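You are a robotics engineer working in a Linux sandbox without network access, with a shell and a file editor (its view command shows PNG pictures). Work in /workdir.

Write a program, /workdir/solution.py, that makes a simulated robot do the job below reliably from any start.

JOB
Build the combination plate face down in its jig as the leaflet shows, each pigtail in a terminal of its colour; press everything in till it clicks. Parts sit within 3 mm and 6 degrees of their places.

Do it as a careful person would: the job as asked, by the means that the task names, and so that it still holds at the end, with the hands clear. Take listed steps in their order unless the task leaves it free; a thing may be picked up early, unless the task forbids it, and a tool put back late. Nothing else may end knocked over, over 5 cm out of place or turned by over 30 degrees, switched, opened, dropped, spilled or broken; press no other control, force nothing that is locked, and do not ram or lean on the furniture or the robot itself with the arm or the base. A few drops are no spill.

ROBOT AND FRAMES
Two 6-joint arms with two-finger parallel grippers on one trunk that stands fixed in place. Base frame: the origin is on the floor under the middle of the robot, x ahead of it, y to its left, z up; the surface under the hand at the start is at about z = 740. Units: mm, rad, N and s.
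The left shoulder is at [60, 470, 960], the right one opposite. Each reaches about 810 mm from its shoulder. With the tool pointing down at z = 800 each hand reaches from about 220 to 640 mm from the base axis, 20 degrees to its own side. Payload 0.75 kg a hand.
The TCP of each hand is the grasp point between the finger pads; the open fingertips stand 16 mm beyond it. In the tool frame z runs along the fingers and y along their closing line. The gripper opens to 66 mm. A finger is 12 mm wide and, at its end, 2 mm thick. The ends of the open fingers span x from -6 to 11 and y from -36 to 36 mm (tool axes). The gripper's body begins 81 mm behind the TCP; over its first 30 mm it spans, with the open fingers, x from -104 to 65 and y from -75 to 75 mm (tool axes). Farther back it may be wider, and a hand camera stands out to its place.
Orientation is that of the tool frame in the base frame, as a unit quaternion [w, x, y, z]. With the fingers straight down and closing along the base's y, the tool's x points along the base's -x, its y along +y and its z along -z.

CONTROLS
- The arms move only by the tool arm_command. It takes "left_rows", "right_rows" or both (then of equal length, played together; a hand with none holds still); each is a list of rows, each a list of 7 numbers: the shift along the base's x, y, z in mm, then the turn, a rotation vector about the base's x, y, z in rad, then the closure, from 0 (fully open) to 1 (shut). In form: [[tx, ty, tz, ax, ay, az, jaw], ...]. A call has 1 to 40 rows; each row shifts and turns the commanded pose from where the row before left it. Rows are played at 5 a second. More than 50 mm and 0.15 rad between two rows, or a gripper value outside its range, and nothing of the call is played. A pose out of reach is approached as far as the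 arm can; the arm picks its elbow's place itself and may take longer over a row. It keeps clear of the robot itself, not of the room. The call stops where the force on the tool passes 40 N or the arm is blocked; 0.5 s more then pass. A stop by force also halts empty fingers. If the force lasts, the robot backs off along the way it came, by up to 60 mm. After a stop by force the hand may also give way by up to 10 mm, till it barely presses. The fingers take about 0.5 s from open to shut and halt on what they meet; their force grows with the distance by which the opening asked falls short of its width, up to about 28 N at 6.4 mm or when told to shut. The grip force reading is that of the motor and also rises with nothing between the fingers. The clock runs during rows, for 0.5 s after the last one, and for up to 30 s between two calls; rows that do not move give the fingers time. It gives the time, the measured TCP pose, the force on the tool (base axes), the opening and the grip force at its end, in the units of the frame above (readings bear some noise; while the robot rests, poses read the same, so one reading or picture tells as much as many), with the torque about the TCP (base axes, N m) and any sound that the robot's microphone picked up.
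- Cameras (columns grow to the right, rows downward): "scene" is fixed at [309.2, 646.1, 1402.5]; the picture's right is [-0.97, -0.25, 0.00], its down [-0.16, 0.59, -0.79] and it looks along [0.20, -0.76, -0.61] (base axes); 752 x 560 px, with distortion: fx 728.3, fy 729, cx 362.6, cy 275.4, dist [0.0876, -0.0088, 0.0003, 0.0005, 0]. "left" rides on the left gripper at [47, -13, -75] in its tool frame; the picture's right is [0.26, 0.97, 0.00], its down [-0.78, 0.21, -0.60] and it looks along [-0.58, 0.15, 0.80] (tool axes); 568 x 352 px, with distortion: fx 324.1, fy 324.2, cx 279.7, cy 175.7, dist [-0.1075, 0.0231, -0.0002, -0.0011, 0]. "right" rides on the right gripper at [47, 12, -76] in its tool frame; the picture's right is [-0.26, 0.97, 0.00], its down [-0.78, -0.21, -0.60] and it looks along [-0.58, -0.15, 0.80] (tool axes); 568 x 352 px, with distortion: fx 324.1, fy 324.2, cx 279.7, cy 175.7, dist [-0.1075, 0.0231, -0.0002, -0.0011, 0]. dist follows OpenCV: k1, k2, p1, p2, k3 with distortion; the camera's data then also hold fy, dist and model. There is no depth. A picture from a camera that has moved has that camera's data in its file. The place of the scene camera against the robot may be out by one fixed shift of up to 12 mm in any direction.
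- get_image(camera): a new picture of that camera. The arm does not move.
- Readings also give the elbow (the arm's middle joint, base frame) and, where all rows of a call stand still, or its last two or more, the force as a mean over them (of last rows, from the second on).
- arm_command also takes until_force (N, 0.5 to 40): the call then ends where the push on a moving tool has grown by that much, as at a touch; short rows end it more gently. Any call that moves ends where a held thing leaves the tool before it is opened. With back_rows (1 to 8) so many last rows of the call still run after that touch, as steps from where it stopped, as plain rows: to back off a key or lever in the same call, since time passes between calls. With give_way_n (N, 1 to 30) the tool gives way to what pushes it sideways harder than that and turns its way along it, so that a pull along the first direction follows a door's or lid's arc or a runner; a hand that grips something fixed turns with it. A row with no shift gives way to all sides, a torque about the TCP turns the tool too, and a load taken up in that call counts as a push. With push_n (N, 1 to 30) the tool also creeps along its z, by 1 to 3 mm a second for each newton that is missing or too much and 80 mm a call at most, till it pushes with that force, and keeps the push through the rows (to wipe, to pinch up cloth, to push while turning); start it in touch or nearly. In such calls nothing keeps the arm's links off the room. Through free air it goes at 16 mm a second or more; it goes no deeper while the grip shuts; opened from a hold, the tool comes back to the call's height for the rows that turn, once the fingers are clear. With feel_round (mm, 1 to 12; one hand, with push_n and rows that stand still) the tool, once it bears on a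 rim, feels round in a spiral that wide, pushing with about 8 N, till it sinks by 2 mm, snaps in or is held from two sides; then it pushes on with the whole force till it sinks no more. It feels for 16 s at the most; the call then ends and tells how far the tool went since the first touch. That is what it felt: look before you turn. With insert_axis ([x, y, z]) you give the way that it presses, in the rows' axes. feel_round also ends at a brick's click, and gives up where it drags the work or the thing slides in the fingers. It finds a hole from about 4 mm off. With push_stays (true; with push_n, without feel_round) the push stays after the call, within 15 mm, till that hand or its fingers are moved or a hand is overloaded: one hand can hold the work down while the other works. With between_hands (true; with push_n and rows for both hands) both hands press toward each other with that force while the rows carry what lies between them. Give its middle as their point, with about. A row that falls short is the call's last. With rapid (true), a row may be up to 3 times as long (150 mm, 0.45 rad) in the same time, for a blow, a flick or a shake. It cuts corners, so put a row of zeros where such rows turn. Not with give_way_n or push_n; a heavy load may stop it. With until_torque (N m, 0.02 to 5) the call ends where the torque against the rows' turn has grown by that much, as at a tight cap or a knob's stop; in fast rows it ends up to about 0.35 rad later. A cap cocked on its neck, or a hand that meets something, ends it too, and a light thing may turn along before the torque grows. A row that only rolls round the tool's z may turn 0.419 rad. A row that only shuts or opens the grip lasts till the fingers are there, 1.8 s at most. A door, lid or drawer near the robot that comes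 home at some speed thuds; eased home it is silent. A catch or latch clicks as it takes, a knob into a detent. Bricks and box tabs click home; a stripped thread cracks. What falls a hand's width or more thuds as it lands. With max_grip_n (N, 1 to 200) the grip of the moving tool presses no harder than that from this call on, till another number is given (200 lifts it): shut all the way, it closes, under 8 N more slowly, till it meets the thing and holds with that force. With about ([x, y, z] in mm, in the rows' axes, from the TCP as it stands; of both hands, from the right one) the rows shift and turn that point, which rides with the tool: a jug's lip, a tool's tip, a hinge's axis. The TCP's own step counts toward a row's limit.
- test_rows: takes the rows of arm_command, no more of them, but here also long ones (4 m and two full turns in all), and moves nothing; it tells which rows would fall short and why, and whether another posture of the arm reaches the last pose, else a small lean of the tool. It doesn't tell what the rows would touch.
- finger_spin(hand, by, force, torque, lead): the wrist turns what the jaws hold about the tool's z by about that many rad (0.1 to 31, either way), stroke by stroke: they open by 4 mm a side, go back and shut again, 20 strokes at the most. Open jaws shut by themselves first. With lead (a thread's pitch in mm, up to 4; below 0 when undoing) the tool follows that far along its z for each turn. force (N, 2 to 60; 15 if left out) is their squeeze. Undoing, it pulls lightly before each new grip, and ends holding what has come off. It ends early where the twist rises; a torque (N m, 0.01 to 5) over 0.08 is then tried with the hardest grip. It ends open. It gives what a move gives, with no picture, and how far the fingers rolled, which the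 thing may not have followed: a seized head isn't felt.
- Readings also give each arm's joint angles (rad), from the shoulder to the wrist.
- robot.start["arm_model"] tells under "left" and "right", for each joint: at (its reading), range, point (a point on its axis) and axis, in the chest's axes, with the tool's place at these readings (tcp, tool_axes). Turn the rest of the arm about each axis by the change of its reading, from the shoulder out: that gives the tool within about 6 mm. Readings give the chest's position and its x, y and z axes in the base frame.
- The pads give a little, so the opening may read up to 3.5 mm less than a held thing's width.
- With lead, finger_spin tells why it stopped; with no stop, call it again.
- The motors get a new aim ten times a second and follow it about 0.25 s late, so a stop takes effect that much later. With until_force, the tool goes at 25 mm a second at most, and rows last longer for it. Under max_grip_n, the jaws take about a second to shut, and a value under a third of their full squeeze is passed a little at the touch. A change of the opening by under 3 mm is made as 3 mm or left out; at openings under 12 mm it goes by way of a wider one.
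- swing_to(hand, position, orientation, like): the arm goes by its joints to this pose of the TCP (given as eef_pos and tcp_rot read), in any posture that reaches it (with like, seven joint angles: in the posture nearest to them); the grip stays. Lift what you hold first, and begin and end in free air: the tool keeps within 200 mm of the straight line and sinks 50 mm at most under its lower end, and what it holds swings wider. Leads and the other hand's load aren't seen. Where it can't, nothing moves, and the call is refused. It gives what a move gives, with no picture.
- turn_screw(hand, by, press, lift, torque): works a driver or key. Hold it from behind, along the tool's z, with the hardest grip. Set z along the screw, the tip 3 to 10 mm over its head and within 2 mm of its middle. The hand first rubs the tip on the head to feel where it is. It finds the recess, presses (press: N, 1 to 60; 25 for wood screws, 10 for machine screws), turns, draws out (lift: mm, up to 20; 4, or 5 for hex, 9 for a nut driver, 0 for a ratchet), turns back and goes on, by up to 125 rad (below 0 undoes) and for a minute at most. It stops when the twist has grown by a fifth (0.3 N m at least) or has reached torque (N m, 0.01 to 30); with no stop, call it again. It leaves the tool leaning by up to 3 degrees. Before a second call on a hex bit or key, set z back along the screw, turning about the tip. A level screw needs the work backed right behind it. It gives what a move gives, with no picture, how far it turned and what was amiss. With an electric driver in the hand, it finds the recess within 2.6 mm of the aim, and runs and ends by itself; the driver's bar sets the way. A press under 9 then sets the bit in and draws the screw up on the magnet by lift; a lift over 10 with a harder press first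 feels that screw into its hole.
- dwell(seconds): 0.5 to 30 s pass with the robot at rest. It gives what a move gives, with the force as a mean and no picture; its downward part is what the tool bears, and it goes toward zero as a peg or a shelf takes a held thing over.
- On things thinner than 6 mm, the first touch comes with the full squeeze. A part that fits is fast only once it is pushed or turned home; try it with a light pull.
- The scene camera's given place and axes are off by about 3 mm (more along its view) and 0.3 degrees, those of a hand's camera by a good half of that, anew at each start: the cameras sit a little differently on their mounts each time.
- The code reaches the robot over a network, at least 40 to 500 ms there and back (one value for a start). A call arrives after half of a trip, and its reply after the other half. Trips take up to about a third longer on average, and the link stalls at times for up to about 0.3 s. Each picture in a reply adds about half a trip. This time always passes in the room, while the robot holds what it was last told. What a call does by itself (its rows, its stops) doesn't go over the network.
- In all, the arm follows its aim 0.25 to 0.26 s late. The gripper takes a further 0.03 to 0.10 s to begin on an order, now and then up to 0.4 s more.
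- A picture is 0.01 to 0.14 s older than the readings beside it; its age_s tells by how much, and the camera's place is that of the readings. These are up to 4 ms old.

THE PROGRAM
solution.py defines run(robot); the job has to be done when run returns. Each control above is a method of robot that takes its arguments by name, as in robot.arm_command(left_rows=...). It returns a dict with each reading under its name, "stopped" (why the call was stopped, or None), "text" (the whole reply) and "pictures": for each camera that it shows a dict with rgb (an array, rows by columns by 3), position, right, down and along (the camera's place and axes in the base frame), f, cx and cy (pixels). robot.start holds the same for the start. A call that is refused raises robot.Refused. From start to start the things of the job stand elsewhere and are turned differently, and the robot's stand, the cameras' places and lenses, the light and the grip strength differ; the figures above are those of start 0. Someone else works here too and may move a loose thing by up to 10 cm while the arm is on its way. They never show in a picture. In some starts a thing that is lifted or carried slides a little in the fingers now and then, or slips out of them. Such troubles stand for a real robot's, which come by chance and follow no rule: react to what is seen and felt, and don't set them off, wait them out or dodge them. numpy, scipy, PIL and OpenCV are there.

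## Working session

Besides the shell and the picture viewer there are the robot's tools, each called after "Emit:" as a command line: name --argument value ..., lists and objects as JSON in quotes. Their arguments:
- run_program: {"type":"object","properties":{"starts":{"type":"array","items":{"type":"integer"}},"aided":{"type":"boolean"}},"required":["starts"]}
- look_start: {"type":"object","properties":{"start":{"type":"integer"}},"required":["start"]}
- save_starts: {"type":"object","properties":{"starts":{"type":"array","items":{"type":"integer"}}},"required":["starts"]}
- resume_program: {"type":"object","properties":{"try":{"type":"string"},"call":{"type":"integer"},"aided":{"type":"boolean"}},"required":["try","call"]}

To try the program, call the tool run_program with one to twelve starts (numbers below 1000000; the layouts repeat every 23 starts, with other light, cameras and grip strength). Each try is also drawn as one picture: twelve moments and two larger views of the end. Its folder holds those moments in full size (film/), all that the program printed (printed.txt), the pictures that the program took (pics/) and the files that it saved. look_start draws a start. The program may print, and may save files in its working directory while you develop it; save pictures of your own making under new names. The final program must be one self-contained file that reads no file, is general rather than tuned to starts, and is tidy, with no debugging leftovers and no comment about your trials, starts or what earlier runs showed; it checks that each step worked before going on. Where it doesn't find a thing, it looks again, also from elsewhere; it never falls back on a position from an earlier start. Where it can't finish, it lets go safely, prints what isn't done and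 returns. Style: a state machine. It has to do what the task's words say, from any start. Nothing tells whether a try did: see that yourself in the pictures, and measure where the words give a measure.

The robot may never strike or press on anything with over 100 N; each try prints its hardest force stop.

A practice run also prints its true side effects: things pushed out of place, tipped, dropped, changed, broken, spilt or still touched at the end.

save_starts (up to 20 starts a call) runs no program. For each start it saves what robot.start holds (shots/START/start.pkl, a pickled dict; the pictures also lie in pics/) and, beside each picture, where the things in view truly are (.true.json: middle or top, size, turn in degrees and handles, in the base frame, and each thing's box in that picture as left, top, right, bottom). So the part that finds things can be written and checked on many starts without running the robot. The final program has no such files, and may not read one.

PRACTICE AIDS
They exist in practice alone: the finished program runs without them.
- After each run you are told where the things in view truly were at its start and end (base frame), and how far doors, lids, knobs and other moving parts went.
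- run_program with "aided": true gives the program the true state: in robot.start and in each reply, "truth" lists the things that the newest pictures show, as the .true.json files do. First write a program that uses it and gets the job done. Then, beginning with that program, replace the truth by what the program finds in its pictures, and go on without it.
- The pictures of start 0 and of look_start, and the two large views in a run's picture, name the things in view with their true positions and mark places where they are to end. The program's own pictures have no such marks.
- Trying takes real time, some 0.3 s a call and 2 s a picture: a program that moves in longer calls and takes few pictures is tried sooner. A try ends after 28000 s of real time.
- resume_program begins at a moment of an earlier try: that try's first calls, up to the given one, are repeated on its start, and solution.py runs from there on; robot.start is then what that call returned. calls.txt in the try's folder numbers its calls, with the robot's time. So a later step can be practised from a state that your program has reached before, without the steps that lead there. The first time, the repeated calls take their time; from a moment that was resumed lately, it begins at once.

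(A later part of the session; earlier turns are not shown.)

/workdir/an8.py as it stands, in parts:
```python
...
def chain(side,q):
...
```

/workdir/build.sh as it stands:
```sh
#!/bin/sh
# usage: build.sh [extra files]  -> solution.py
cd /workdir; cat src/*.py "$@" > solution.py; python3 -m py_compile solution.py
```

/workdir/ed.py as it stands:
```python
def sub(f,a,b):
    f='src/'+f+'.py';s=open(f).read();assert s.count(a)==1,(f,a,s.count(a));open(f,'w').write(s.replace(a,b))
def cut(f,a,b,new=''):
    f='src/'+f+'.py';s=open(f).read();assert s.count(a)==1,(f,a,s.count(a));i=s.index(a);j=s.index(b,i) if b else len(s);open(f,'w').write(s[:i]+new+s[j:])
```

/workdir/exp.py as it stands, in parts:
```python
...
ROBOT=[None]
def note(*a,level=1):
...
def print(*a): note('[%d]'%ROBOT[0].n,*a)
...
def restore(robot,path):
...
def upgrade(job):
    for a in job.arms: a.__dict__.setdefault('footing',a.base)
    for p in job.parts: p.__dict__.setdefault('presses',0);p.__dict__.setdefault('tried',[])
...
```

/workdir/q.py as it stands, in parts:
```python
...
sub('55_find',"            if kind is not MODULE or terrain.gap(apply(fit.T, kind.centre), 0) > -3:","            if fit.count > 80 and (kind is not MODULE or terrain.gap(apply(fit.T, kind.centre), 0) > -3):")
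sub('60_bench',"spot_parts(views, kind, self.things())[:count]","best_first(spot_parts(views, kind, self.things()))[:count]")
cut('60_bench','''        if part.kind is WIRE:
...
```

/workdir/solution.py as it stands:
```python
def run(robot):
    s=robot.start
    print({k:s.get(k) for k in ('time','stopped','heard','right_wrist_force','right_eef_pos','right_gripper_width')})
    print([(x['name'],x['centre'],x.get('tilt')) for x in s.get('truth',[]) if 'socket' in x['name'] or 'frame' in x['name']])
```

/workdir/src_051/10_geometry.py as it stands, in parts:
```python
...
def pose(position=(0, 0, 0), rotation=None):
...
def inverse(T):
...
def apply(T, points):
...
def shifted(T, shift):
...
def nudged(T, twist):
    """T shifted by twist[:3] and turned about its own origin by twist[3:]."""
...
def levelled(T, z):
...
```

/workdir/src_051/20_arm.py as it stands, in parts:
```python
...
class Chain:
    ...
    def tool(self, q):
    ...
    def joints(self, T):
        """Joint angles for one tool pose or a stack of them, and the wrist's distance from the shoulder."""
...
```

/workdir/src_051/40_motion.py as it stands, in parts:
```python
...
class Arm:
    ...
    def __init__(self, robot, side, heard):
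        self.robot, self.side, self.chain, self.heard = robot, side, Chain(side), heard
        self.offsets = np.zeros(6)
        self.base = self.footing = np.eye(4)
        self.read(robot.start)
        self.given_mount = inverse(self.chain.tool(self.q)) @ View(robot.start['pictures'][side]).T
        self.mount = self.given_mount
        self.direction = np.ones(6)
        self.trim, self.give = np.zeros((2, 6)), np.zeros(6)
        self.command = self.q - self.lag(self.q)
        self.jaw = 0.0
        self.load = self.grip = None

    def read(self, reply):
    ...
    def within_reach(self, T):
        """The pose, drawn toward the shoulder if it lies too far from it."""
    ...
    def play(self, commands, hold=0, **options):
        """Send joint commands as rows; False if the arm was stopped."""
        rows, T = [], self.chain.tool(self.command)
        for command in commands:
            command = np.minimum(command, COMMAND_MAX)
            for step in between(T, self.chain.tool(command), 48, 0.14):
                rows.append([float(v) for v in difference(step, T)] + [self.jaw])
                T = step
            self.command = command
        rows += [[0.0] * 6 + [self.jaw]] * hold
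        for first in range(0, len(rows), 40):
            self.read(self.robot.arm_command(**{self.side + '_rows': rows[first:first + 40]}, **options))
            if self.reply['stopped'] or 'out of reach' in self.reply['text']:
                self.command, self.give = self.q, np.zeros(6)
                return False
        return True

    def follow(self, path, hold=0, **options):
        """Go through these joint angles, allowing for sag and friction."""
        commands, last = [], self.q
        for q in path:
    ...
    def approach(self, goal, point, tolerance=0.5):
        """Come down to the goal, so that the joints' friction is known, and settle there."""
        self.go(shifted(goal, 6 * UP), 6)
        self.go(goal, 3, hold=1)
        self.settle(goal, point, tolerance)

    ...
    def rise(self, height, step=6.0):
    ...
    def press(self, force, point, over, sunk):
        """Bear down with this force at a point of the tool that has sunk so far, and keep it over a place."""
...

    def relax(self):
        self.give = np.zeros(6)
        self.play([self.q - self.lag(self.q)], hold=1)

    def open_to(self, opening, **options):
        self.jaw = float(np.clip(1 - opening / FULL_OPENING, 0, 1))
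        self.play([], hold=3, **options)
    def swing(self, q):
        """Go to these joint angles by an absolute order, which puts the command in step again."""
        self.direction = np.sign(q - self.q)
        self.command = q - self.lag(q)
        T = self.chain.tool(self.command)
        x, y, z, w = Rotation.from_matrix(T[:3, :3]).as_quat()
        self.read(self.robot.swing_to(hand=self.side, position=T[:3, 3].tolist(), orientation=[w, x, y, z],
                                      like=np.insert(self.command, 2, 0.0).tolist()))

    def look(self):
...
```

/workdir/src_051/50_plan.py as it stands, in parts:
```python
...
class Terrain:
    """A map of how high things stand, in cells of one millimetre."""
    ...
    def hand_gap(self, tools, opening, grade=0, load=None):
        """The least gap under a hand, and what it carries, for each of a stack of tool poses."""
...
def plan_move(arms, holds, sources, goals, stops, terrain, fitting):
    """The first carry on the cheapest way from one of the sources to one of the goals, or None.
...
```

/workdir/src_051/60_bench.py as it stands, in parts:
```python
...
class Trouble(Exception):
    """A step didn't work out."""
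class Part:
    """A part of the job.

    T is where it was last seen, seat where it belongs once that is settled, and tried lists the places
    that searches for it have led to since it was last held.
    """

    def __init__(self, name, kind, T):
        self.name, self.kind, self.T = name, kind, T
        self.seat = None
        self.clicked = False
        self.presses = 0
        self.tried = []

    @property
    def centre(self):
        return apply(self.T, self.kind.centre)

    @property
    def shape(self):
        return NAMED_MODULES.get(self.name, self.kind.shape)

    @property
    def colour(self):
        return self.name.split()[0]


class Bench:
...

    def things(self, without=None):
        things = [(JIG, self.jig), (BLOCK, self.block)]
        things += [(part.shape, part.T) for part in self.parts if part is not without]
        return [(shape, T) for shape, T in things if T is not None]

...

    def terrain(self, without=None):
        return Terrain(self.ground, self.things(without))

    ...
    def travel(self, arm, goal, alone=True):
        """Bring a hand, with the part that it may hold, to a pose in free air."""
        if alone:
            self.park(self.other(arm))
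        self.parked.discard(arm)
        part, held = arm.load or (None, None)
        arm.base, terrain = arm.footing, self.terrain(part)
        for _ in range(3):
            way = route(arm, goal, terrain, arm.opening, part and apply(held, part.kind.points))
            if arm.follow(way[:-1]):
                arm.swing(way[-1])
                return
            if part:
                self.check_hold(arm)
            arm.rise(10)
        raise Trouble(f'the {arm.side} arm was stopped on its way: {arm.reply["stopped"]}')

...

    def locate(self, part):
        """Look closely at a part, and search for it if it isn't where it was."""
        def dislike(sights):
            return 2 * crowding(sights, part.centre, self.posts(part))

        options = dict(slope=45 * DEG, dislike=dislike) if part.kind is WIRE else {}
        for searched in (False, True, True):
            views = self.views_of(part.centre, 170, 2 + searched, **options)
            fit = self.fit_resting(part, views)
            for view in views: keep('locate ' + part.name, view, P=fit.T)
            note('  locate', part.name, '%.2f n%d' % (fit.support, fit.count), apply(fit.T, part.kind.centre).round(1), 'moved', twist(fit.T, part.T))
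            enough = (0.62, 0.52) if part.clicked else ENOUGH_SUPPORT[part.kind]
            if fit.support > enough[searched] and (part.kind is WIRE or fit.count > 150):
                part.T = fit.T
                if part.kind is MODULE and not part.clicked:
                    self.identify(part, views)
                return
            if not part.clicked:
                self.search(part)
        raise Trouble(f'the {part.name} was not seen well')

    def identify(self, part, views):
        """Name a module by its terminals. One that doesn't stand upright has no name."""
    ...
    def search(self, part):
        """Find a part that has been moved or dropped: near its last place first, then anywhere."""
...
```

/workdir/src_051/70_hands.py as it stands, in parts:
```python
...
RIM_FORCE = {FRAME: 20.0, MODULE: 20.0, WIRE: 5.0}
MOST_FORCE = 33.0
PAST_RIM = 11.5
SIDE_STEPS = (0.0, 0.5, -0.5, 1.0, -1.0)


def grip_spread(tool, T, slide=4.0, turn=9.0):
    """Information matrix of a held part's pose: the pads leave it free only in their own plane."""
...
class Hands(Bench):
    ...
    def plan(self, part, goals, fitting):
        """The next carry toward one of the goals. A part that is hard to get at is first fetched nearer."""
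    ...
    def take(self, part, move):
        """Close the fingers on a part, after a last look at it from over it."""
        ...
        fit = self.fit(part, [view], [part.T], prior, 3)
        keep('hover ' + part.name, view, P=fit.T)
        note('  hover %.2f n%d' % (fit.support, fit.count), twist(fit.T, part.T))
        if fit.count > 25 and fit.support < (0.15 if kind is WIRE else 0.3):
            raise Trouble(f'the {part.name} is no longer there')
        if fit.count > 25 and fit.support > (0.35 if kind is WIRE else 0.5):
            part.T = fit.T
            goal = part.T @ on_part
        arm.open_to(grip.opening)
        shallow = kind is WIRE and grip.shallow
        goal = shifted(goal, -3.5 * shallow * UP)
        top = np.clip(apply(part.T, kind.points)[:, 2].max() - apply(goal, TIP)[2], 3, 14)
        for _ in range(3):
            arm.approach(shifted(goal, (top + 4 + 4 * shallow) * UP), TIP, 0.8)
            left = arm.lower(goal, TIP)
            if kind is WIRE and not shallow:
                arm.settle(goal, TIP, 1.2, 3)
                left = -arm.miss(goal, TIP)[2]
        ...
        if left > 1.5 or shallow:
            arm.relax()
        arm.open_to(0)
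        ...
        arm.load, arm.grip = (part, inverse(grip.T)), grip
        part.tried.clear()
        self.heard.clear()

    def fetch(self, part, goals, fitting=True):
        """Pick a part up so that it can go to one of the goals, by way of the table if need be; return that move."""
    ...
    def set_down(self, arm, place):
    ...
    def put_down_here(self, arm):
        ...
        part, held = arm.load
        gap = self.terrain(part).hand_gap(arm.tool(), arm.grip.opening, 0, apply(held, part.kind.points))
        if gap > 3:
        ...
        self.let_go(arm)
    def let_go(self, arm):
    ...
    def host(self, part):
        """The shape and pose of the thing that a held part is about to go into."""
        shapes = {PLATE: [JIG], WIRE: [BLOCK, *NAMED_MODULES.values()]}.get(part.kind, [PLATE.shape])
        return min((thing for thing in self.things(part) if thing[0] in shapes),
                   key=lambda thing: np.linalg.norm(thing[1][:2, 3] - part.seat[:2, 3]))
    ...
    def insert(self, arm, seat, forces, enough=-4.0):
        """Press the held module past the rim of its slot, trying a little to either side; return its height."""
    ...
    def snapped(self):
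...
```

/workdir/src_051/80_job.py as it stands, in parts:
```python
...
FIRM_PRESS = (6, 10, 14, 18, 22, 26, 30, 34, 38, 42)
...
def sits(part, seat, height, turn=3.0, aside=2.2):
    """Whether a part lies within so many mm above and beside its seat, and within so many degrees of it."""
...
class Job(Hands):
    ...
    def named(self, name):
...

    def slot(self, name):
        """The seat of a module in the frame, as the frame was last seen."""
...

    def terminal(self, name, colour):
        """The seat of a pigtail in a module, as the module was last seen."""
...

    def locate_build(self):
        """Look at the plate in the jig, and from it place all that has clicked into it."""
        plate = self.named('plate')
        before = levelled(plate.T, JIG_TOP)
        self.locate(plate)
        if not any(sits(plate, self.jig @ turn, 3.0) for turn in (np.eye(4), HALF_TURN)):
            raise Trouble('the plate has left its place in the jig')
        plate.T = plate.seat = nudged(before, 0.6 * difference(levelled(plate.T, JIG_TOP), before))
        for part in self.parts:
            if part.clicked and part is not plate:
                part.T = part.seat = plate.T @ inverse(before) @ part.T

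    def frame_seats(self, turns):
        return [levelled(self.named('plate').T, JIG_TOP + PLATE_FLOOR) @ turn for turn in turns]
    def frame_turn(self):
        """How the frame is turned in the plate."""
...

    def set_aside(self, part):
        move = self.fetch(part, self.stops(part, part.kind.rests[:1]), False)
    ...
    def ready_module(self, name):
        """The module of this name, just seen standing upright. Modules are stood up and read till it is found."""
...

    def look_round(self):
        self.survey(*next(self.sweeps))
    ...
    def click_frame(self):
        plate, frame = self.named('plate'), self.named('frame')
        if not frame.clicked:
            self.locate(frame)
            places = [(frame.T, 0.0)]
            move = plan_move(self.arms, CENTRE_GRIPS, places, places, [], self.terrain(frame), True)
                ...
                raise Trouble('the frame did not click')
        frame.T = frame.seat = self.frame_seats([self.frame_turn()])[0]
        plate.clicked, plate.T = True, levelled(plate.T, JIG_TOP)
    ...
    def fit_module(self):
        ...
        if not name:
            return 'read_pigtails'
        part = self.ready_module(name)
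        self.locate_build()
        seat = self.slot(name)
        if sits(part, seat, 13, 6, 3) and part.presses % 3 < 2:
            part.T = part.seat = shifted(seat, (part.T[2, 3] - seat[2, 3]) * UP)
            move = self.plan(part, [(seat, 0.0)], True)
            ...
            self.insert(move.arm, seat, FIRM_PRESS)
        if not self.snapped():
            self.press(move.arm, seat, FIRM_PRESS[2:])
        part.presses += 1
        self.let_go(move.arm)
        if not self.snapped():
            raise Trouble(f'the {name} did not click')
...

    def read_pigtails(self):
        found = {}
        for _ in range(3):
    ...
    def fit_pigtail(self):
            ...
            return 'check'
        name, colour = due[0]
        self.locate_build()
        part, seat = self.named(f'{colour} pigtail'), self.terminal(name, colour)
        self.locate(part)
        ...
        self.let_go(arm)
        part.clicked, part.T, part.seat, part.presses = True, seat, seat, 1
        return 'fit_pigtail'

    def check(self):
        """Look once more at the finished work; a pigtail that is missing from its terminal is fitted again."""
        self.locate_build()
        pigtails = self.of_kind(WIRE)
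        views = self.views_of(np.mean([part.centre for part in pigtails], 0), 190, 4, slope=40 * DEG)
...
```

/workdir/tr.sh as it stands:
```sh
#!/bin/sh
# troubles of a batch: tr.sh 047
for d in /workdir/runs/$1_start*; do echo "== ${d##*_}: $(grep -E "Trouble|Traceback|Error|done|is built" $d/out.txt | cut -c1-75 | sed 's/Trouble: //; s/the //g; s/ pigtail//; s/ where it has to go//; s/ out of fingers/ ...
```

```bash
cd /workdir && cat > a.py <<'EOF'
from ed import *
sub('40_motion','''        self.command = self.q - self.lag(self.q)
        self.jaw''','''        self.command, self.in_step = self.q - self.lag(self.q), True
        self.jaw''')
sub('40_motion','''"""Send joint commands as rows; False if the arm was stopped."""''','''"""Send joint commands as rows; False if the arm was stopped, which leaves the command only roughly known."""''')
sub('40_motion','self.command, self.give = self.q, np.zeros(6)','self.command, self.give, self.in_step = self.q, np.zeros(6), False')
sub('40_motion','''        self.go(shifted(goal, 6 * UP), 6)
''','''        if self.go(shifted(goal, 6 * UP), 6) and not self.in_step:
            self.swing(self.joints(self.within_reach(shifted(goal, 10 * UP))))
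''')
sub('40_motion','''    def relax(self):
        self.give = np.zeros(6)
        self.play([self.q - self.lag(self.q)], hold=1)
''','''    def relax(self):
        """Cease to press. An arm that was stopped has given way by itself, and would lift the work if it moved."""
        self.give = np.zeros(6)
        if self.in_step:
            self.play([self.q - self.lag(self.q)], hold=1)
''')
sub('40_motion','''like=np.insert(self.command, 2, 0.0).tolist()))
''','''like=np.insert(command, 2, 0.0).tolist()))
        self.command, self.in_step = command, True
''')
sub('40_motion','''        self.command = q - self.lag(q)
        T = self.chain.tool(self.command)
''','''        command = q - self.lag(q)
        T = self.chain.tool(command)
''')
sub('60_bench','''    that searches for it have led to since it was last held.
    """

    def __init__(self, name, kind, T):
        self.name, self.kind, self.T = name, kind, T
''','''    that searches for it have led to since it was last held. Its riders are the parts that move with it.
    """

    def __init__(self, name, kind, T):
        self.name, self.kind, self._T = name, kind, T
''')
sub('60_bench','''        self.tried = []

''','''        self.tried, self.riders = [], []

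    @property
    def T(self):
        return self._T

    @T.setter
    def T(self, T):
        for rider in self.riders:
            rider.T = T @ inverse(self._T) @ rider.T
        self._T = T

''')
sub('70_hands','''        shapes = {PLATE: [JIG], WIRE: [BLOCK, *NAMED_MODULES.values()]}.get(part.kind, [PLATE.shape])
''','''        lowest = PLATE if part.riders else part.kind
        shapes = {PLATE: [JIG], WIRE: [BLOCK, *NAMED_MODULES.values()]}.get(lowest, [PLATE.shape])
''')
cut('80_job','    def slot(self, name):','    def terminal(','''    def aligned(self, T):
        """Of the two poses that look alike for the plate or the frame, the one that is turned like the jig."""
        return T if T[:3, 0] @ self.jig[:3, 0] > 0 else T @ HALF_TURN

    def slot(self, name):
        """The seat of a module in the frame, as the frame was last seen."""
        return self.aligned(levelled(self.named('frame').T, JIG_TOP + PLATE_FLOOR)) @ pose(SLOTS[name] * Y_AXIS)

''')
cut('80_job','    def locate_build(self):','        plate.T = plate.seat = nudged','''    def locate_build(self):
        """Look at the plate in the jig, and from it place all that has clicked into it; False if it isn't there."""
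        plate = self.named('plate')
        before = levelled(plate.T, JIG_TOP)
        if not (self.find(plate) and any(sits(plate, self.jig @ turn, 3.0) for turn in (np.eye(4), HALF_TURN))):
            plate.T = before
            return False
''')
sub('80_job','''inverse(before) @ part.T
''','''inverse(before) @ part.T
        return True
''')
sub('60_bench','''    def locate(self, part):
        """Look closely at a part, and search for it if it isn't where it was."""
''','''    def locate(self, part):
        if not self.find(part):
            raise Trouble(f'the {part.name} was not seen well')

    def find(self, part):
        """Look closely at a part, and search for it if it is loose and not where it was; True once it is seen."""
''')
sub('60_bench','''                return
            if not part.clicked:
                self.search(part)
        raise Trouble(f'the {part.name} was not seen well')
''','''                return True
            if not part.clicked:
                self.search(part)
        return False
''')
sub('80_job','frame.T = frame.seat = self.frame_seats([self.frame_turn()])[0]','frame.T = frame.seat = self.aligned(levelled(plate.T, JIG_TOP + PLATE_FLOOR))')
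sub('80_job','''            return 'read_pigtails'
        part = self.ready_module(name)
        self.locate_build()
        seat = self.slot(name)
        if sits(part, seat, 13, 6, 3) and part.presses % 3 < 2:
''','''            return 'read_pigtails' if self.named('pigtail') else 'fit_pigtail'
        part = self.ready_module(name)
        if not self.locate_build():
            return 'put_back'
        seat = self.slot(name)
        if sits(part, seat, 13 if part.presses % 3 < 2 else WEDGED, 6, 3):
''')
sub('70_hands','''MOST_FORCE = 33.0
PAST_RIM = 11.5
SIDE_STEPS = (0.0, 0.5, -0.5, 1.0, -1.0)
''','''MOST_FORCE = 33.0
SIDE_STEPS = (0.0, 0.5, -0.5, 1.0, -1.0)

# Heights of a module above its seat: where it has entered its slot, and where it no longer comes out freely.
PAST_RIM, WEDGED = 11.5, 8.0
''')
sub('80_job','''        if not self.snapped():
            self.press(move.arm, seat, FIRM_PRESS[2:])''','''        if move.arm.in_step and not self.snapped():
            self.press(move.arm, seat, FIRM_PRESS[2:])''')
sub('80_job','''        name, colour = due[0]
        self.locate_build()
''','''        if not self.locate_build():
            return 'put_back'
        name, colour = due[0]
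''')
sub('80_job','''    def check(self):
        """Look once more at the finished work; a pigtail that is missing from its terminal is fitted again."""
        self.locate_build()
''','''    def put_back(self):
        """The work has left its place: take it by the frame and lay it in the jig again."""
        frame, seat = self.named('frame'), shifted(self.jig, PLATE_FLOOR * UP)
        frame.clicked = False
        frame.riders = [part for part in self.parts if part is not frame and (part.clicked or part.seat is not None)]
        self.locate(frame)
        frame.T = self.aligned(frame.T)
        if not sits(frame, seat, 2.5, 1.5):
            self.lay(self.fetch(frame, [(seat, 0.0)]).arm, seat)
            self.locate(frame)
            if not sits(frame, seat, 3.5, 2.5):
                raise Trouble('the work does not lie flat in the jig')
        frame.T = frame.seat = seat
        frame.clicked, frame.riders = True, []
        return 'fit_module'

    def check(self):
        """Look once more at the finished work; a pigtail that is missing from its terminal is fitted again."""
        if not self.locate_build():
            return 'put_back'
''')
EOF
python3 a.py; sed -i "s/for a in job.arms: a.__dict__.setdefault('footing',a.base)/for a in job.arms: a.__dict__.setdefault('in_step',True)\n    for p in job.parts:\n        p.__dict__.setdefault('riders',[])\n        if 'T' in p.__dict__: p._T=p.__dict__.pop('T')\n    job.setbacks=(Trouble,job.robot.Refused)/" exp.py
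cat > r1.py <<'EOF'
def run(robot):
    try:
        job,state=restore(robot,'/workdir/runs/052_start109/ck593.pkl');upgrade(job);ROBOT[0].n=643
        for a in job.arms: a.read(robot.start);a.command=a.q-a.lag(a.q);a.swing(a.joints(shifted(a.tool(),10*UP)))
        f=job.named('frame');f.T=f.seat=job.aligned(f.T)
        job.run('fit_module')
    except Exception: note(traceback.format_exc())
EOF
./build.sh exp.py r1.py
```

```text
(no output)
```

Emit:
resume_program --try "051_start109" --call 643 --aided true

```text
start 109: the program ran to its end; ended at 2146 s after 458 calls; force stops 6, the hardest at 42 N; side effects: none; picture: runs/057_start109/film.png
truly, at the start (base frame, mm): white face plate middle [401.0, 130.0, 754.0], turned -162.0 degrees; black module frame middle [550.0, 228.0, 758.0], turned -103.0 degrees; white socket module middle [365.0, -18.0, 751.0], turned 97.0 degrees; cream switch module middle [584.0, -332.0, 751.0], turned -6.0 degrees; grey bell push module middle [352.0, -316.0, 751.0], turned 107.0 degrees; blue pigtail middle [548.0, -168.0, 788.0], turned -90.0 degrees; green pigtail middle [549.0, -200.0, 788.0], turned -90.0 degrees; red pigtail middle [511.0, -167.0, 788.0], turned -90.0 degrees; black pigtail middle [548.0, -232.0, 788.0], turned -90.0 degrees; brown pigtail middle [511.0, -199.0, 788.0], turned -90.0 degrees; yellow pigtail middle [547.0, -264.0, 788.0], turned -90.0 degrees; white pigtail middle [512.0, -232.0, 788.0], turned -90.0 degrees; third blue terminal lever middle [443.0, -364.0, 776.0], turned to 60.0 degrees (shut 0.0, open 60.0); third orange terminal lever middle [460.0, -356.0, 776.0], turned to 60.0 degrees (shut 0.0, open 60.0); second blue terminal lever middle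 [451.0, -382.0, 776.0], turned to 60.0 degrees (shut 0.0, open 60.0); second orange terminal lever middle [469.0, -374.0, 776.0], turned to 60.0 degrees (shut 0.0, open 60.0)
truly, at the end (base frame, mm): white face plate middle [489.0, -31.0, 762.0], turned 90.0 degrees; black module frame middle [489.0, -31.0, 768.0], turned -90.0 degrees; white socket module middle [489.0, -7.0, 775.0], turned -91.0 degrees; cream switch module middle [584.0, -332.0, 751.0], turned -6.0 degrees; grey bell push module middle [305.0, -97.0, 757.0], turned -29.0 degrees; blue pigtail middle [548.0, -168.0, 788.0], turned -90.0 degrees; green pigtail middle [549.0, -200.0, 788.0], turned -90.0 degrees; red pigtail middle [511.0, -167.0, 788.0], turned -90.0 degrees; black pigtail middle [548.0, -232.0, 788.0], turned -90.0 degrees; brown pigtail middle [511.0, -199.0, 788.0], turned -90.0 degrees; yellow pigtail middle [547.0, -264.0, 788.0], turned -90.0 degrees; white pigtail middle [512.0, -232.0, 788.0], turned -90.0 degrees; second blue terminal lever middle [451.0, -382.0, 776.0], turned to 60.0 degrees (shut 0.0, open 60.0); third blue terminal lever middle [443.0, -364.0, 776.0], turned to 60.0 degrees (shut 0.0, open 60.0); first blue terminal lever middle [460.0, -400.0, 776.0], turned to 60.0 degrees (shut 0.0, open 60.0); second orange terminal lever middle [469.0, -374.0, 776.0], turned to 60.0 degrees (shut 0.0, open 60.0)
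truly, parts that move: third blue terminal lever turns from 0 (shut) to 60 (open) degrees: 60 at the start, 60 to 60 on the way, 60 at the end; third orange terminal lever turns from 0 (shut) to 60 (open) degrees: 60 at the start, 60 to 60 on the way, 60 at the end; second blue terminal lever turns from 0 (shut) to 60 (open) degrees: 60 at the start, 60 to 60 on the way, 60 at the end; second orange terminal lever turns from 0 (shut) to 60 (open) degrees: 60 at the start, 60 to 60 on the way, 60 at the end; first blue terminal lever turns from 0 (shut) to 60 (open) degrees: 60 at the start, 60 to 60 on the way, 60 at the end
```

```bash
cd /workdir && head -36 runs/057*/out.txt | cut -c1-130; ./tr.sh 057
```

```text
[645] Step: fit module
  locate socket 0.67 n667 [488.2  -6.4 784.2] moved [0.2 2.5 -3.1 | -0.0 0.0 1.3]
  rings socket 0.16, next switch 0.41
  locate plate 0.59 n599 [489.5 -27.2 763.1] moved [1.3 5.2 1.3 | 0.1 0.1 0.4]
  locate plate 0.64 n941 [488.5 -27.6 767. ] moved [0.4 4.9 5.2 | 1.4 -0.1 -0.1]
  sits plate [-0.1 5.2 5.2 | 1.3 -0.1 -0.3]
  sits plate [-0.1 5.2 5.2 | -0.2 -2.2 179.7]
[666] Step: put back
  locate frame 0.45 n1449 [488.5 -28.2 774. ] moved [0.4 4.2 6.6 | 0.0 0.0 1.1]
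  sits frame [-0.1 4.6 6.7 | -0.0 0.0 0.9]
  move right cost 2.0 width 3.4 own 1.0 lean [5, 5] True [ 364. -212.  740.]
  hover 0.38 n485 [-0.2 1.2 1.2 | -0.8 0.9 -0.6]
  take left -0.1 [-1.3 0.0 -0.1 | 0.1 -0.1 0.1]
    width 2.4 of 3.4
      TRUTH 685 white face plate [-3, -2, 15] t1
      TRUTH 686 white face plate [-120, -181, -7] t2
      TRUTH 687 white face plate [1, 0, -11] t2
      TRUTH 688 white face plate [1, -1, -11] t2
      TRUTH 689 white face plate [-1, 0, -7] t2
  set down left 5.5
  locate frame 0.40 n1459 [ 364.6 -209.1  753.8] moved [-1.7 0.7 0.5 | -0.3 0.5 -0.3]
  move right cost 1.1 width 3.4 own 1.0 lean [5, 5] True [489. -33. 759.]
  hover 0.49 n417 [1.0 0.6 -1.8 | -0.2 0.6 0.0]
  take left -1.3 [0.8 0.2 -1.3 | 0.2 -0.2 -0.1]
      TRUTH 719 white face plate [0, 3, -2] t0
    width 2.0 of 3.4
      TRUTH 720 white face plate [-4, -3, 21] t1
      (721 arm_command: stopped in row 5 (right hand): the held thing left the tool; the comma / None) [-4.1, -1.1, -1.4] [0.602, 
      TRUTH 721 white face plate [3, -8, -21] t0
[721] Trouble: the frame slipped out of the fingers
[722] Step: put back
  locate frame 0.21 n1603 [ 365.7 -206.2  839.8] moved [5.9 8.0 7.0 | 1.1 -0.8 1.2]
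  locate frame 0.43 n2112 [ 365.1 -219.   750.5] moved [-0.9 1.9 2.6 | -0.9 1.3 -0.5]
  sits frame [-123.5 -186.2 -16.9 | -0.1 -0.0 61.6]
  move right cost 1.1 width 3.4 own 1.0 lean [5, 5] True [489. -33. 759.]
  hover 0.52 n471 [0.1 0.3 0.0 | -1.3 -2.0 0.0]
== start109: [721] frame slipped;[889] fingers missed socket;[926] socket did not click;[975] socket did not click;[1023] socket did not click;[1061] socket did not click;[1098] socket did not click;[1101] Not done: socket, switch, bell push, blue, green pigtail, re;
```

```bash
cd /workdir && grep -c snap runs/057*/all.txt; awk '/\[722\]/{p=1} p' runs/057*/out.txt | grep -E "Step|sits (socket|frame)|pressed|width [0-9.]+ of|TRUTH.*socket|take left|stopped|entered" | cut -c1-125 | head -34; grep "truth.*socket" runs/057*/all.txt | tail -5
```

```text
1
[722] Step: put back
  sits frame [-123.5 -186.2 -16.9 | -0.1 -0.0 61.6]
  take left -0.6 [-0.1 0.7 -0.6 | -0.2 0.1 0.0]
    width 2.2 of 3.4
  entered left 2.2 [0.2 0.4 2.2 | -1.1 1.3 -0.4] 5.0
  sits frame [0.4 -0.1 1.4 | -0.1 -0.0 -0.1]
[843] Step: fit module
  sits socket [-0.1 0.3 0.9 | 0.0 -0.0 0.3]
  take left -2.6 [-1.0 -1.3 -2.6 | -0.6 -0.0 -0.3]
  take left -2.0 [-2.0 -0.7 -2.0 | -0.6 0.6 -0.1]
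  take left -3.3 [-0.7 -0.5 -3.2 | -0.8 0.4 -0.1]
    width 45.0 of 40
[890] Step: fit module
  sits socket [-1.1 -0.0 1.2 | -0.0 0.0 -0.4]
  take left -1.5 [-0.9 0.3 -1.5 | -0.3 0.2 -0.1]
    width 39.6 of 40
      (924 arm_command: stopped in row 4 (right hand): the force on the tool passed its limit  / None) [-10.7, -9.4, -0.7] [0
  pressed 38 Fz -1 [-0.7 -1.1 -1.1 -1.7 -1.8 -2.1 -2.8 -3.  -3.  -1.7] []
[927] Step: fit module
  sits socket [-0.6 -0.2 -0.3 | 0.0 0.0 -0.3]
  take left -0.9 [3.1 1.0 -0.9 | 0.4 -0.4 -0.4]
  take left -0.3 [-0.2 0.1 -0.3 | -0.1 0.1 0.3]
    width 39.6 of 40
      (973 arm_command: stopped in row 4 (right hand): the force on the tool passed its limit  / None) [-11.0, -9.6, -0.7] [0
  pressed 42 Fz -1 [-0.1 -0.4 -0.7 -0.9 -1.  -1.  -1.1 -1.2 -1.2 -3.  -1.4] []
[976] Step: fit module
  sits socket [-0.4 0.2 0.1 | -0.0 0.0 -0.5]
  take left -0.9 [-0.9 0.9 -0.9 | -0.2 0.2 -0.0]
    width 39.6 of 40
  pressed 42 Fz 32 [-0.9 -1.4 -1.4 -1.7 -1.7 -1.8 -2.  -2.2 -2.2 -2.7 -2.9] []
      (1021 arm_command: stopped in row 3 (right hand): the force on the tool passed its limit  / None) [3.8, 2.8, 2.9] [0.73
  pressed 30 Fz 3 [0.6 0.4 0.3 0.3 0.2 0.6] []
[1024] Step: fit module
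  sits socket [-0.3 0.2 -0.2 | -0.0 0.0 -0.4]
      truth 812 arm_command white socket module [489.0, -7.0, 787.0] 1
      truth 824 arm_command white socket module [489.0, -8.0, 784.0] 0
      truth 825 arm_command white socket module [491.0, -6.0, 788.0] 1
      truth 828 arm_command white socket module [491.0, -6.0, 784.0] 1
      truth 830 arm_command white socket module [489.0, -7.0, 777.0] 1
```

```bash
cd /workdir && grep -B8 -A3 snap runs/057*/all.txt | cut -c1-110; python3 - <<'EOF'
import glob,re
hs=[];ws=[];at=[]
for f in glob.glob('/workdir/runs/04[79]*/out.txt')+glob.glob('/workdir/runs/05[02]*/out.txt'):
    t=open(f).read()
    if 'Step: click frame' not in t: continue
    t=t.split('Step: click frame',1)[1].split('Step: read pig')[0]
    hs+=[float(m.split()[2]) for m in re.findall(r'sits (?:socket|switch|bell push) \[([^|]*)',t) if abs(float(m.split()[0]))<3 and abs(float(m.split()[1]))<3]
    t=t.split('Step: fit module',1)[1]
    at+=[tuple(float(x) for x in m.split()[-2:]) for m in re.findall(r"pressed \d+ Fz \S+ \[([^\]]*)\] \['snap",t)]
print('seen in slot',sorted(round(h,1) for h in hs))
import numpy as np
at=np.array([a for a in at if len(a)==2]);print('before/after snap pct',np.percentile(at,[0,5,50,95,100],axis=0).T.round(1).tolist())
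EOF
```

```text
      lower [2.21 0.86 2.01] 1.2
  take left -2.0 [-2.0 -0.7 -2.0 | -0.6 0.6 -0.1]
      lower [ 1.    0.98 -9.72] 1.7
      lower [-1.1  -0.16 -8.75] 1.9
      lower [-2.67  0.14 -4.88] 2.0
      lower [-0.83 -0.96 -2.33] 3.0
      lower [0.81 0.68 3.28] 0.9
  take left -3.3 [-0.7 -0.5 -3.2 | -0.8 0.4 -0.1]
      (888 arm_command:  / snap)
    width 45.0 of 40
[889] Trouble: the fingers missed the socket
[890] Step: fit module
seen in slot [2.1, 2.3, 3.5, 4.8, 6.2, 6.3, 6.4, 7.3, 7.5, 7.8, 7.9, 8.0, 8.1, 8.2, 8.3, 8.3, 8.3, 8.7, 9.0, 9.1, 9.1, 9.2, 9.2, 9.4, 9.5, 9.6, 9.6, 9.7, 9.8, 9.8, 10.3, 10.7, 11.7]
before/after snap pct [[-1.4, -0.5, 1.8, 4.3, 5.5], [-3.5, -2.4, -1.5, 0.6, 2.1]]
```

```bash
cd /workdir && cat > a.py <<'EOF'
from ed import *
sub('60_bench','def things(self, without=None):','def things(self, *without):')
sub('60_bench','things += [(part.shape, part.T) for part in self.parts if part is not without]','things += [(part.shape, part.T) for part in self.parts if part not in without]')
sub('60_bench','''    def terrain(self, without=None):
        return Terrain(self.ground, self.things(without))''','''    def terrain(self, *without):
        return Terrain(self.ground, self.things(*without))''')
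sub('60_bench','''        arm.base, terrain = arm.footing, self.terrain(part)
''','''        arm.base, terrain = arm.footing, self.terrain(part, *part.riders) if part else self.terrain()
''')
sub('70_hands','''        part.tried.clear()
        self.heard.clear()
''','''        part.tried.clear()
''')
sub('70_hands','''        arm.open_to(grip.opening)
        shallow =''','''        self.heard.clear()
        arm.open_to(grip.opening)
        shallow =''')
sub('70_hands','gap = self.terrain(part).hand_gap(arm.tool(), arm.grip.opening, 0, apply(held, part.kind.points))',
 'gap = self.terrain(part, *part.riders).hand_gap(arm.tool(), arm.grip.opening, 0, apply(held, part.kind.points))')
sub('80_job','''    def set_aside(self, part):''','''    def take_frame(self, goal):
        """Close the fingers across the middle of the frame, so that it can go to the goal; return the arm."""
        frame = self.named('frame')
        terrain = self.terrain(frame, *(part for part in frame.riders if part.kind is not WIRE))
        move = plan_move(self.arms, CENTRE_GRIPS, [(frame.T, 0.0)], [(goal, 0.0)], [], terrain, True)
        if not move:
            raise Trouble('no hand can take the frame by its middle')
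        self.take(frame, move)
        return move.arm

    def tick_off(self, part, seat):
        """Record that a part has clicked into its seat, and that the click is accounted for."""
        part.clicked, part.T, part.seat = True, seat, seat
        self.heard.clear()

    def set_aside(self, part):''')
cut('80_job','''            places = [(frame.T, 0.0)]''','''        return 'fit_module'
''','''            arm = self.take_frame(frame.T)
            self.press(arm, frame.T, FIRM_PRESS)
            self.let_go(arm)
            if not self.snapped():
                raise Trouble('the frame did not click')
        self.tick_off(plate, levelled(plate.T, JIG_TOP))
        self.tick_off(frame, self.aligned(shifted(plate.T, PLATE_FLOOR * UP)))
''')
sub('80_job','        if not frame.clicked:\n','        if not (frame.clicked or self.snapped()):\n')
sub('80_job','''        seat = self.slot(name)
        if sits(part, seat, 13''','''        seat = self.slot(name)
        if not (self.snapped() and sits(part, seat, 2.5, 6, 3)):
            self.press_module(part, seat)
        self.tick_off(part, seat)
        return 'fit_module'
@@
        if sits(part, seat, 13''')
s=open('src/80_job.py').read();i=s.index('@@\n');j=s.index('\n    def read_pigtails');s=s[:i]+s[j:]
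s=s.replace('''    def look_round(self):''','''    def press_module(self, part, seat):
        """Press a module home. One that stands in its slot stays there, unless that has failed twice."""
        if sits(part, seat, 13 if part.presses % 3 < 2 else WEDGED, 6, 3):
            part.T = part.seat = shifted(seat, (part.T[2, 3] - seat[2, 3]) * UP)
            move = self.plan(part, [(seat, 0.0)], True)
            self.take(part, move)
            self.press(move.arm, seat, FIRM_PRESS)
        else:
            move = self.fetch(part, [(seat, 0.0)])
            self.insert(move.arm, seat, FIRM_PRESS)
        if move.arm.in_step and not self.snapped():
            self.press(move.arm, seat, FIRM_PRESS[2:])
        part.presses += 1
        self.let_go(move.arm)
        if not self.snapped():
            raise Trouble(f'the {part.name} did not click')

    def look_round(self):''');open('src/80_job.py','w').write(s)
sub('80_job','''        part.clicked, part.T, part.seat, part.presses = True, seat, seat, 1
''','''        part.presses += 1
        self.tick_off(part, seat)
''')
sub('80_job','''            self.lay(self.fetch(frame, [(seat, 0.0)]).arm, seat)
''','''            arm = self.take_frame(seat)
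            arm.rise(LIFT, 4)
            self.lay(arm, seat)
''')
sub('80_job','''        frame.T = frame.seat = seat
        frame.clicked, frame.riders = True, []
''','''        self.tick_off(frame, seat)
        frame.riders = []
''')
EOF
python3 a.py; grep -n "plate.seat\|\.seat" src/*.py | grep -v "note(" | cut -c1-150 | grep -v "80_job"; ls runs/052_start109 | grep ^ck | sort -V | tail -3; grep Step runs/052_start109/out.txt | tail -3
cat > r2.py <<'EOF'
RESUME=['052_start109/ckXX']
def patch(job,state):
    frame=job.named('frame');frame.T=frame.seat=job.aligned(frame.T);home=frame.T
    frame.riders=[p for p in job.parts if p.clicked and p is not frame]
    arm=job.take_frame(frame.T);arm.rise(LIFT,4)
    job.set_down(arm,nudged(home,np.r_[-6,9,9,0,0,0.12]))
    frame.T=home;frame.riders=[]
    return state
EOF
```

```text
src/60_bench.py:40:        self.seat = None
src/60_bench.py:123:            arm.load = part.seat = None
src/60_bench.py:227:        if part.seat is not None:
src/60_bench.py:228:            guesses += [shifted(T, height * UP) for T in variations(part.seat, [0], 5) for height in (0, 7, 14)]
src/60_bench.py:311:            if other.kind is WIRE or other.seat is None:
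src/60_bench.py:338:                part.T, part.seat = poses[0], None
src/70_hands.py:102:            part.seat = None
src/70_hands.py:138:        part.seat = None
src/70_hands.py:162:                   key=lambda thing: np.linalg.norm(thing[1][:2, 3] - part.seat[:2, 3]))
src/70_hands.py:239:        part.seat = seat
ck1194.pkl
ck1261.pkl
ck1325.pkl
[1261] Step: fit pigtail
[1325] Step: fit pigtail
[1325] Step: check
```

```bash
cd /workdir && sed -i 's/ckXX/ck1261/' r2.py && ./build.sh exp.py r2.py
```

```text
(no output)
```

Emit:
resume_program --try "052_start109" --call 1261 --aided true

```text
start 109: the program ran to its end; ended at 3353 s after 464 calls; force stops 0; side effects: none; picture: runs/058_start109/film.png
truly, at the start (base frame, mm): white face plate middle [401.0, 130.0, 754.0], turned -162.0 degrees; black module frame middle [550.0, 228.0, 758.0], turned -103.0 degrees; white socket module middle [365.0, -18.0, 751.0], turned 97.0 degrees; cream switch module middle [584.0, -332.0, 751.0], turned -6.0 degrees; grey bell push module middle [352.0, -316.0, 751.0], turned 107.0 degrees; blue pigtail middle [548.0, -168.0, 788.0], turned -90.0 degrees; green pigtail middle [549.0, -200.0, 788.0], turned -90.0 degrees; red pigtail middle [511.0, -167.0, 788.0], turned -90.0 degrees; black pigtail middle [548.0, -232.0, 788.0], turned -90.0 degrees; brown pigtail middle [511.0, -199.0, 788.0], turned -90.0 degrees; yellow pigtail middle [547.0, -264.0, 788.0], turned -90.0 degrees; white pigtail middle [512.0, -232.0, 788.0], turned -90.0 degrees; third blue terminal lever middle [443.0, -364.0, 776.0], turned to 60.0 degrees (shut 0.0, open 60.0); third orange terminal lever middle [460.0, -356.0, 776.0], turned to 60.0 degrees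 (shut 0.0, open 60.0); second blue terminal lever middle [451.0, -382.0, 776.0], turned to 60.0 degrees (shut 0.0, open 60.0); second orange terminal lever middle [469.0, -374.0, 776.0], turned to 60.0 degrees (shut 0.0, open 60.0)
truly, at the end (base frame, mm): white face plate middle [490.0, -30.0, 762.0], turned 90.0 degrees; black module frame middle [490.0, -30.0, 768.0], turned -90.0 degrees; white socket module middle [490.0, -6.0, 775.0], turned -90.0 degrees; cream switch module middle [490.0, -30.0, 775.0], turned -90.0 degrees; grey bell push module middle [490.0, -54.0, 775.0], turned -90.0 degrees; blue pigtail middle [503.0, -6.0, 819.0], turned -131.0 degrees; green pigtail middle [490.0, -6.0, 819.0], turned -42.0 degrees; red pigtail middle [477.0, -6.0, 819.0], turned -85.0 degrees; black pigtail middle [500.0, -30.0, 819.0], turned 99.0 degrees; brown pigtail middle [478.0, -28.0, 820.0], turned -103.0 degrees; yellow pigtail middle [500.0, -54.0, 819.0], turned 67.0 degrees; white pigtail middle [480.0, -54.0, 819.0], turned -39.0 degrees; second blue terminal lever middle [451.0, -382.0, 776.0], turned to 60.0 degrees (shut 0.0, open 60.0); third blue terminal lever middle [443.0, -364.0, 776.0], turned to 60.0 degrees (shut 0.0, open 60.0); first blue terminal lever middle [460.0, -400.0, 776.0], turned to 60.0 degrees (shut 0.0, open 60.0); second orange terminal lever middle [469.0, -374.0, 776.0], turned to 60.0 degrees (shut 0.0, open 60.0)
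truly, parts that move: third blue terminal lever turns from 0 (shut) to 60 (open) degrees: 60 at the start, 60 to 60 on the way, 60 at the end; third orange terminal lever turns from 0 (shut) to 60 (open) degrees: 60 at the start, 60 to 60 on the way, 60 at the end; second blue terminal lever turns from 0 (shut) to 60 (open) degrees: 60 at the start, 60 to 60 on the way, 60 at the end; second orange terminal lever turns from 0 (shut) to 60 (open) degrees: 60 at the start, 60 to 60 on the way, 60 at the end; first orange terminal lever turns from 0 (shut) to 60 (open) degrees: 60 at the start, 60 to 60 on the way, 60 at the end; first blue terminal lever turns from 0 (shut) to 60 (open) degrees: 60 at the start, 60 to 60 on the way, 60 at the end
```

```bash
cd /workdir && grep -v -E "check [a-z]+ pig" runs/058*/out.txt | head -48 | cut -c1-105; ./tr.sh 058
```

```text
  move right cost 1.2 width 53 own 0.3 lean [25, 25] True [488. -32. 760.]
  hover 0.52 n196 [0.7 0.9 1.0 | 1.5 -0.7 0.1]
  take left 0.5 [-0.5 0.3 0.5 | -0.6 0.3 0.1]
    width 52.0 of 53
      TRUTH 1278 white face plate [0, 1, 24] t1
      TRUTH 1279 white face plate [-6, 7, 28] t1
      TRUTH 1280 white face plate [-1, 1, -17] t1
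      TRUTH 1281 white face plate [1, 1, -10] t1
      TRUTH 1282 white face plate [0, 0, -6] t1
      TRUTH 1283 white face plate [0, -1, -5] t1
      TRUTH 1284 white face plate [-1, -1, -3] t1
      TRUTH 1288 grey bell push module [1, 0, -3] t1
  set down left 0.3
      TRUTH 1290 white face plate [1, 1, -3] t4
[1291] Step: fit pigtail
  locate plate 0.29 n597 [485.6 -30.1 764.8] moved [-2.7 2.0 3.0 | 0.3 -0.2 -0.3]
  locate plate 0.27 n833 [487.  -28.  764.7] moved [-1.4 4.0 2.9 | -0.0 -0.2 0.4]
  locate plate 0.34 n880 [484.9 -27.  764.9] moved [-3.5 5.0 3.1 | 0.1 0.1 1.4]
[1319] Step: put back
  locate frame 0.29 n967 [484.  -27.2 777.4] moved [-4.4 4.8 10.0 | 0.0 -0.0 3.0]
[1429] Trouble: the frame was not found
[1430] Step: put back
  locate frame 0.40 n1053 [483.6 -28.7 776.3] moved [-4.8 3.3 8.9 | -0.0 0.0 5.0]
  sits frame [-5.0 4.1 9.0 | -0.0 0.0 4.8]
  move right cost 1.2 width 53 own 0.3 lean [25, 25] True [489. -33. 759.]
  hover 0.37 n172 [0.5 2.3 0.6 | 2.5 1.2 -0.3]
  take left 0.2 [-0.1 0.3 0.2 | -0.3 0.0 -0.3]
    width 52.0 of 53
      TRUTH 1449 white face plate [-1, 0, 21] t3
      TRUTH 1450 white face plate [6, -3, 12] t4
      TRUTH 1451 white face plate [0, 0, -10] t4
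  held 0.41 n367 [-0.7 1.9 0.0 | 4.1 -0.2 0.6] dist 213 face 0.99
      TRUTH 1456 white face plate [0, -3, -11] t3
      TRUTH 1457 white face plate [3, 2, -3] t2
      TRUTH 1459 white socket module [-2, -2, -3] t3; cream switch module [-3, -2, -2] t3; blue pigtail [
      TRUTH 1461 white face plate [-2, -2, -3] t3
  held 0.60 n390 [-0.8 3.2 0.4 | -1.3 2.3 0.4] dist 220 face 0.99
      TRUTH 1465 white face plate [-1, -2, 5] t1
      TRUTH 1466 white face plate [-1, -1, -8] t1
      TRUTH 1471 white face plate [1, 1, 3] t1
  held 0.42 n352 [-0.1 0.4 0.0 | 0.7 -0.5 0.1] dist 220 face 0.99
  enter [-0.4 0.2 14.7 | 0.3 -0.4 0.3]
      TRUTH 1477 white face plate [1, 0, -4] t1
      TRUTH 1478 white face plate [0, 0, -3] t0
  entered left 5.3 [0.4 0.2 5.3 | 0.3 -0.3 0.1] 6.3
      TRUTH 1481 white face plate [-1, -2, 5] t1
      TRUTH 1482 white face plate [1, 1, 6] t2
      TRUTH 1483 white face plate [1, 0, -4] t2
== start109: [1429] frame was not found;[1523] work does not lie flat in jig;[1725] The plate is built.;
```

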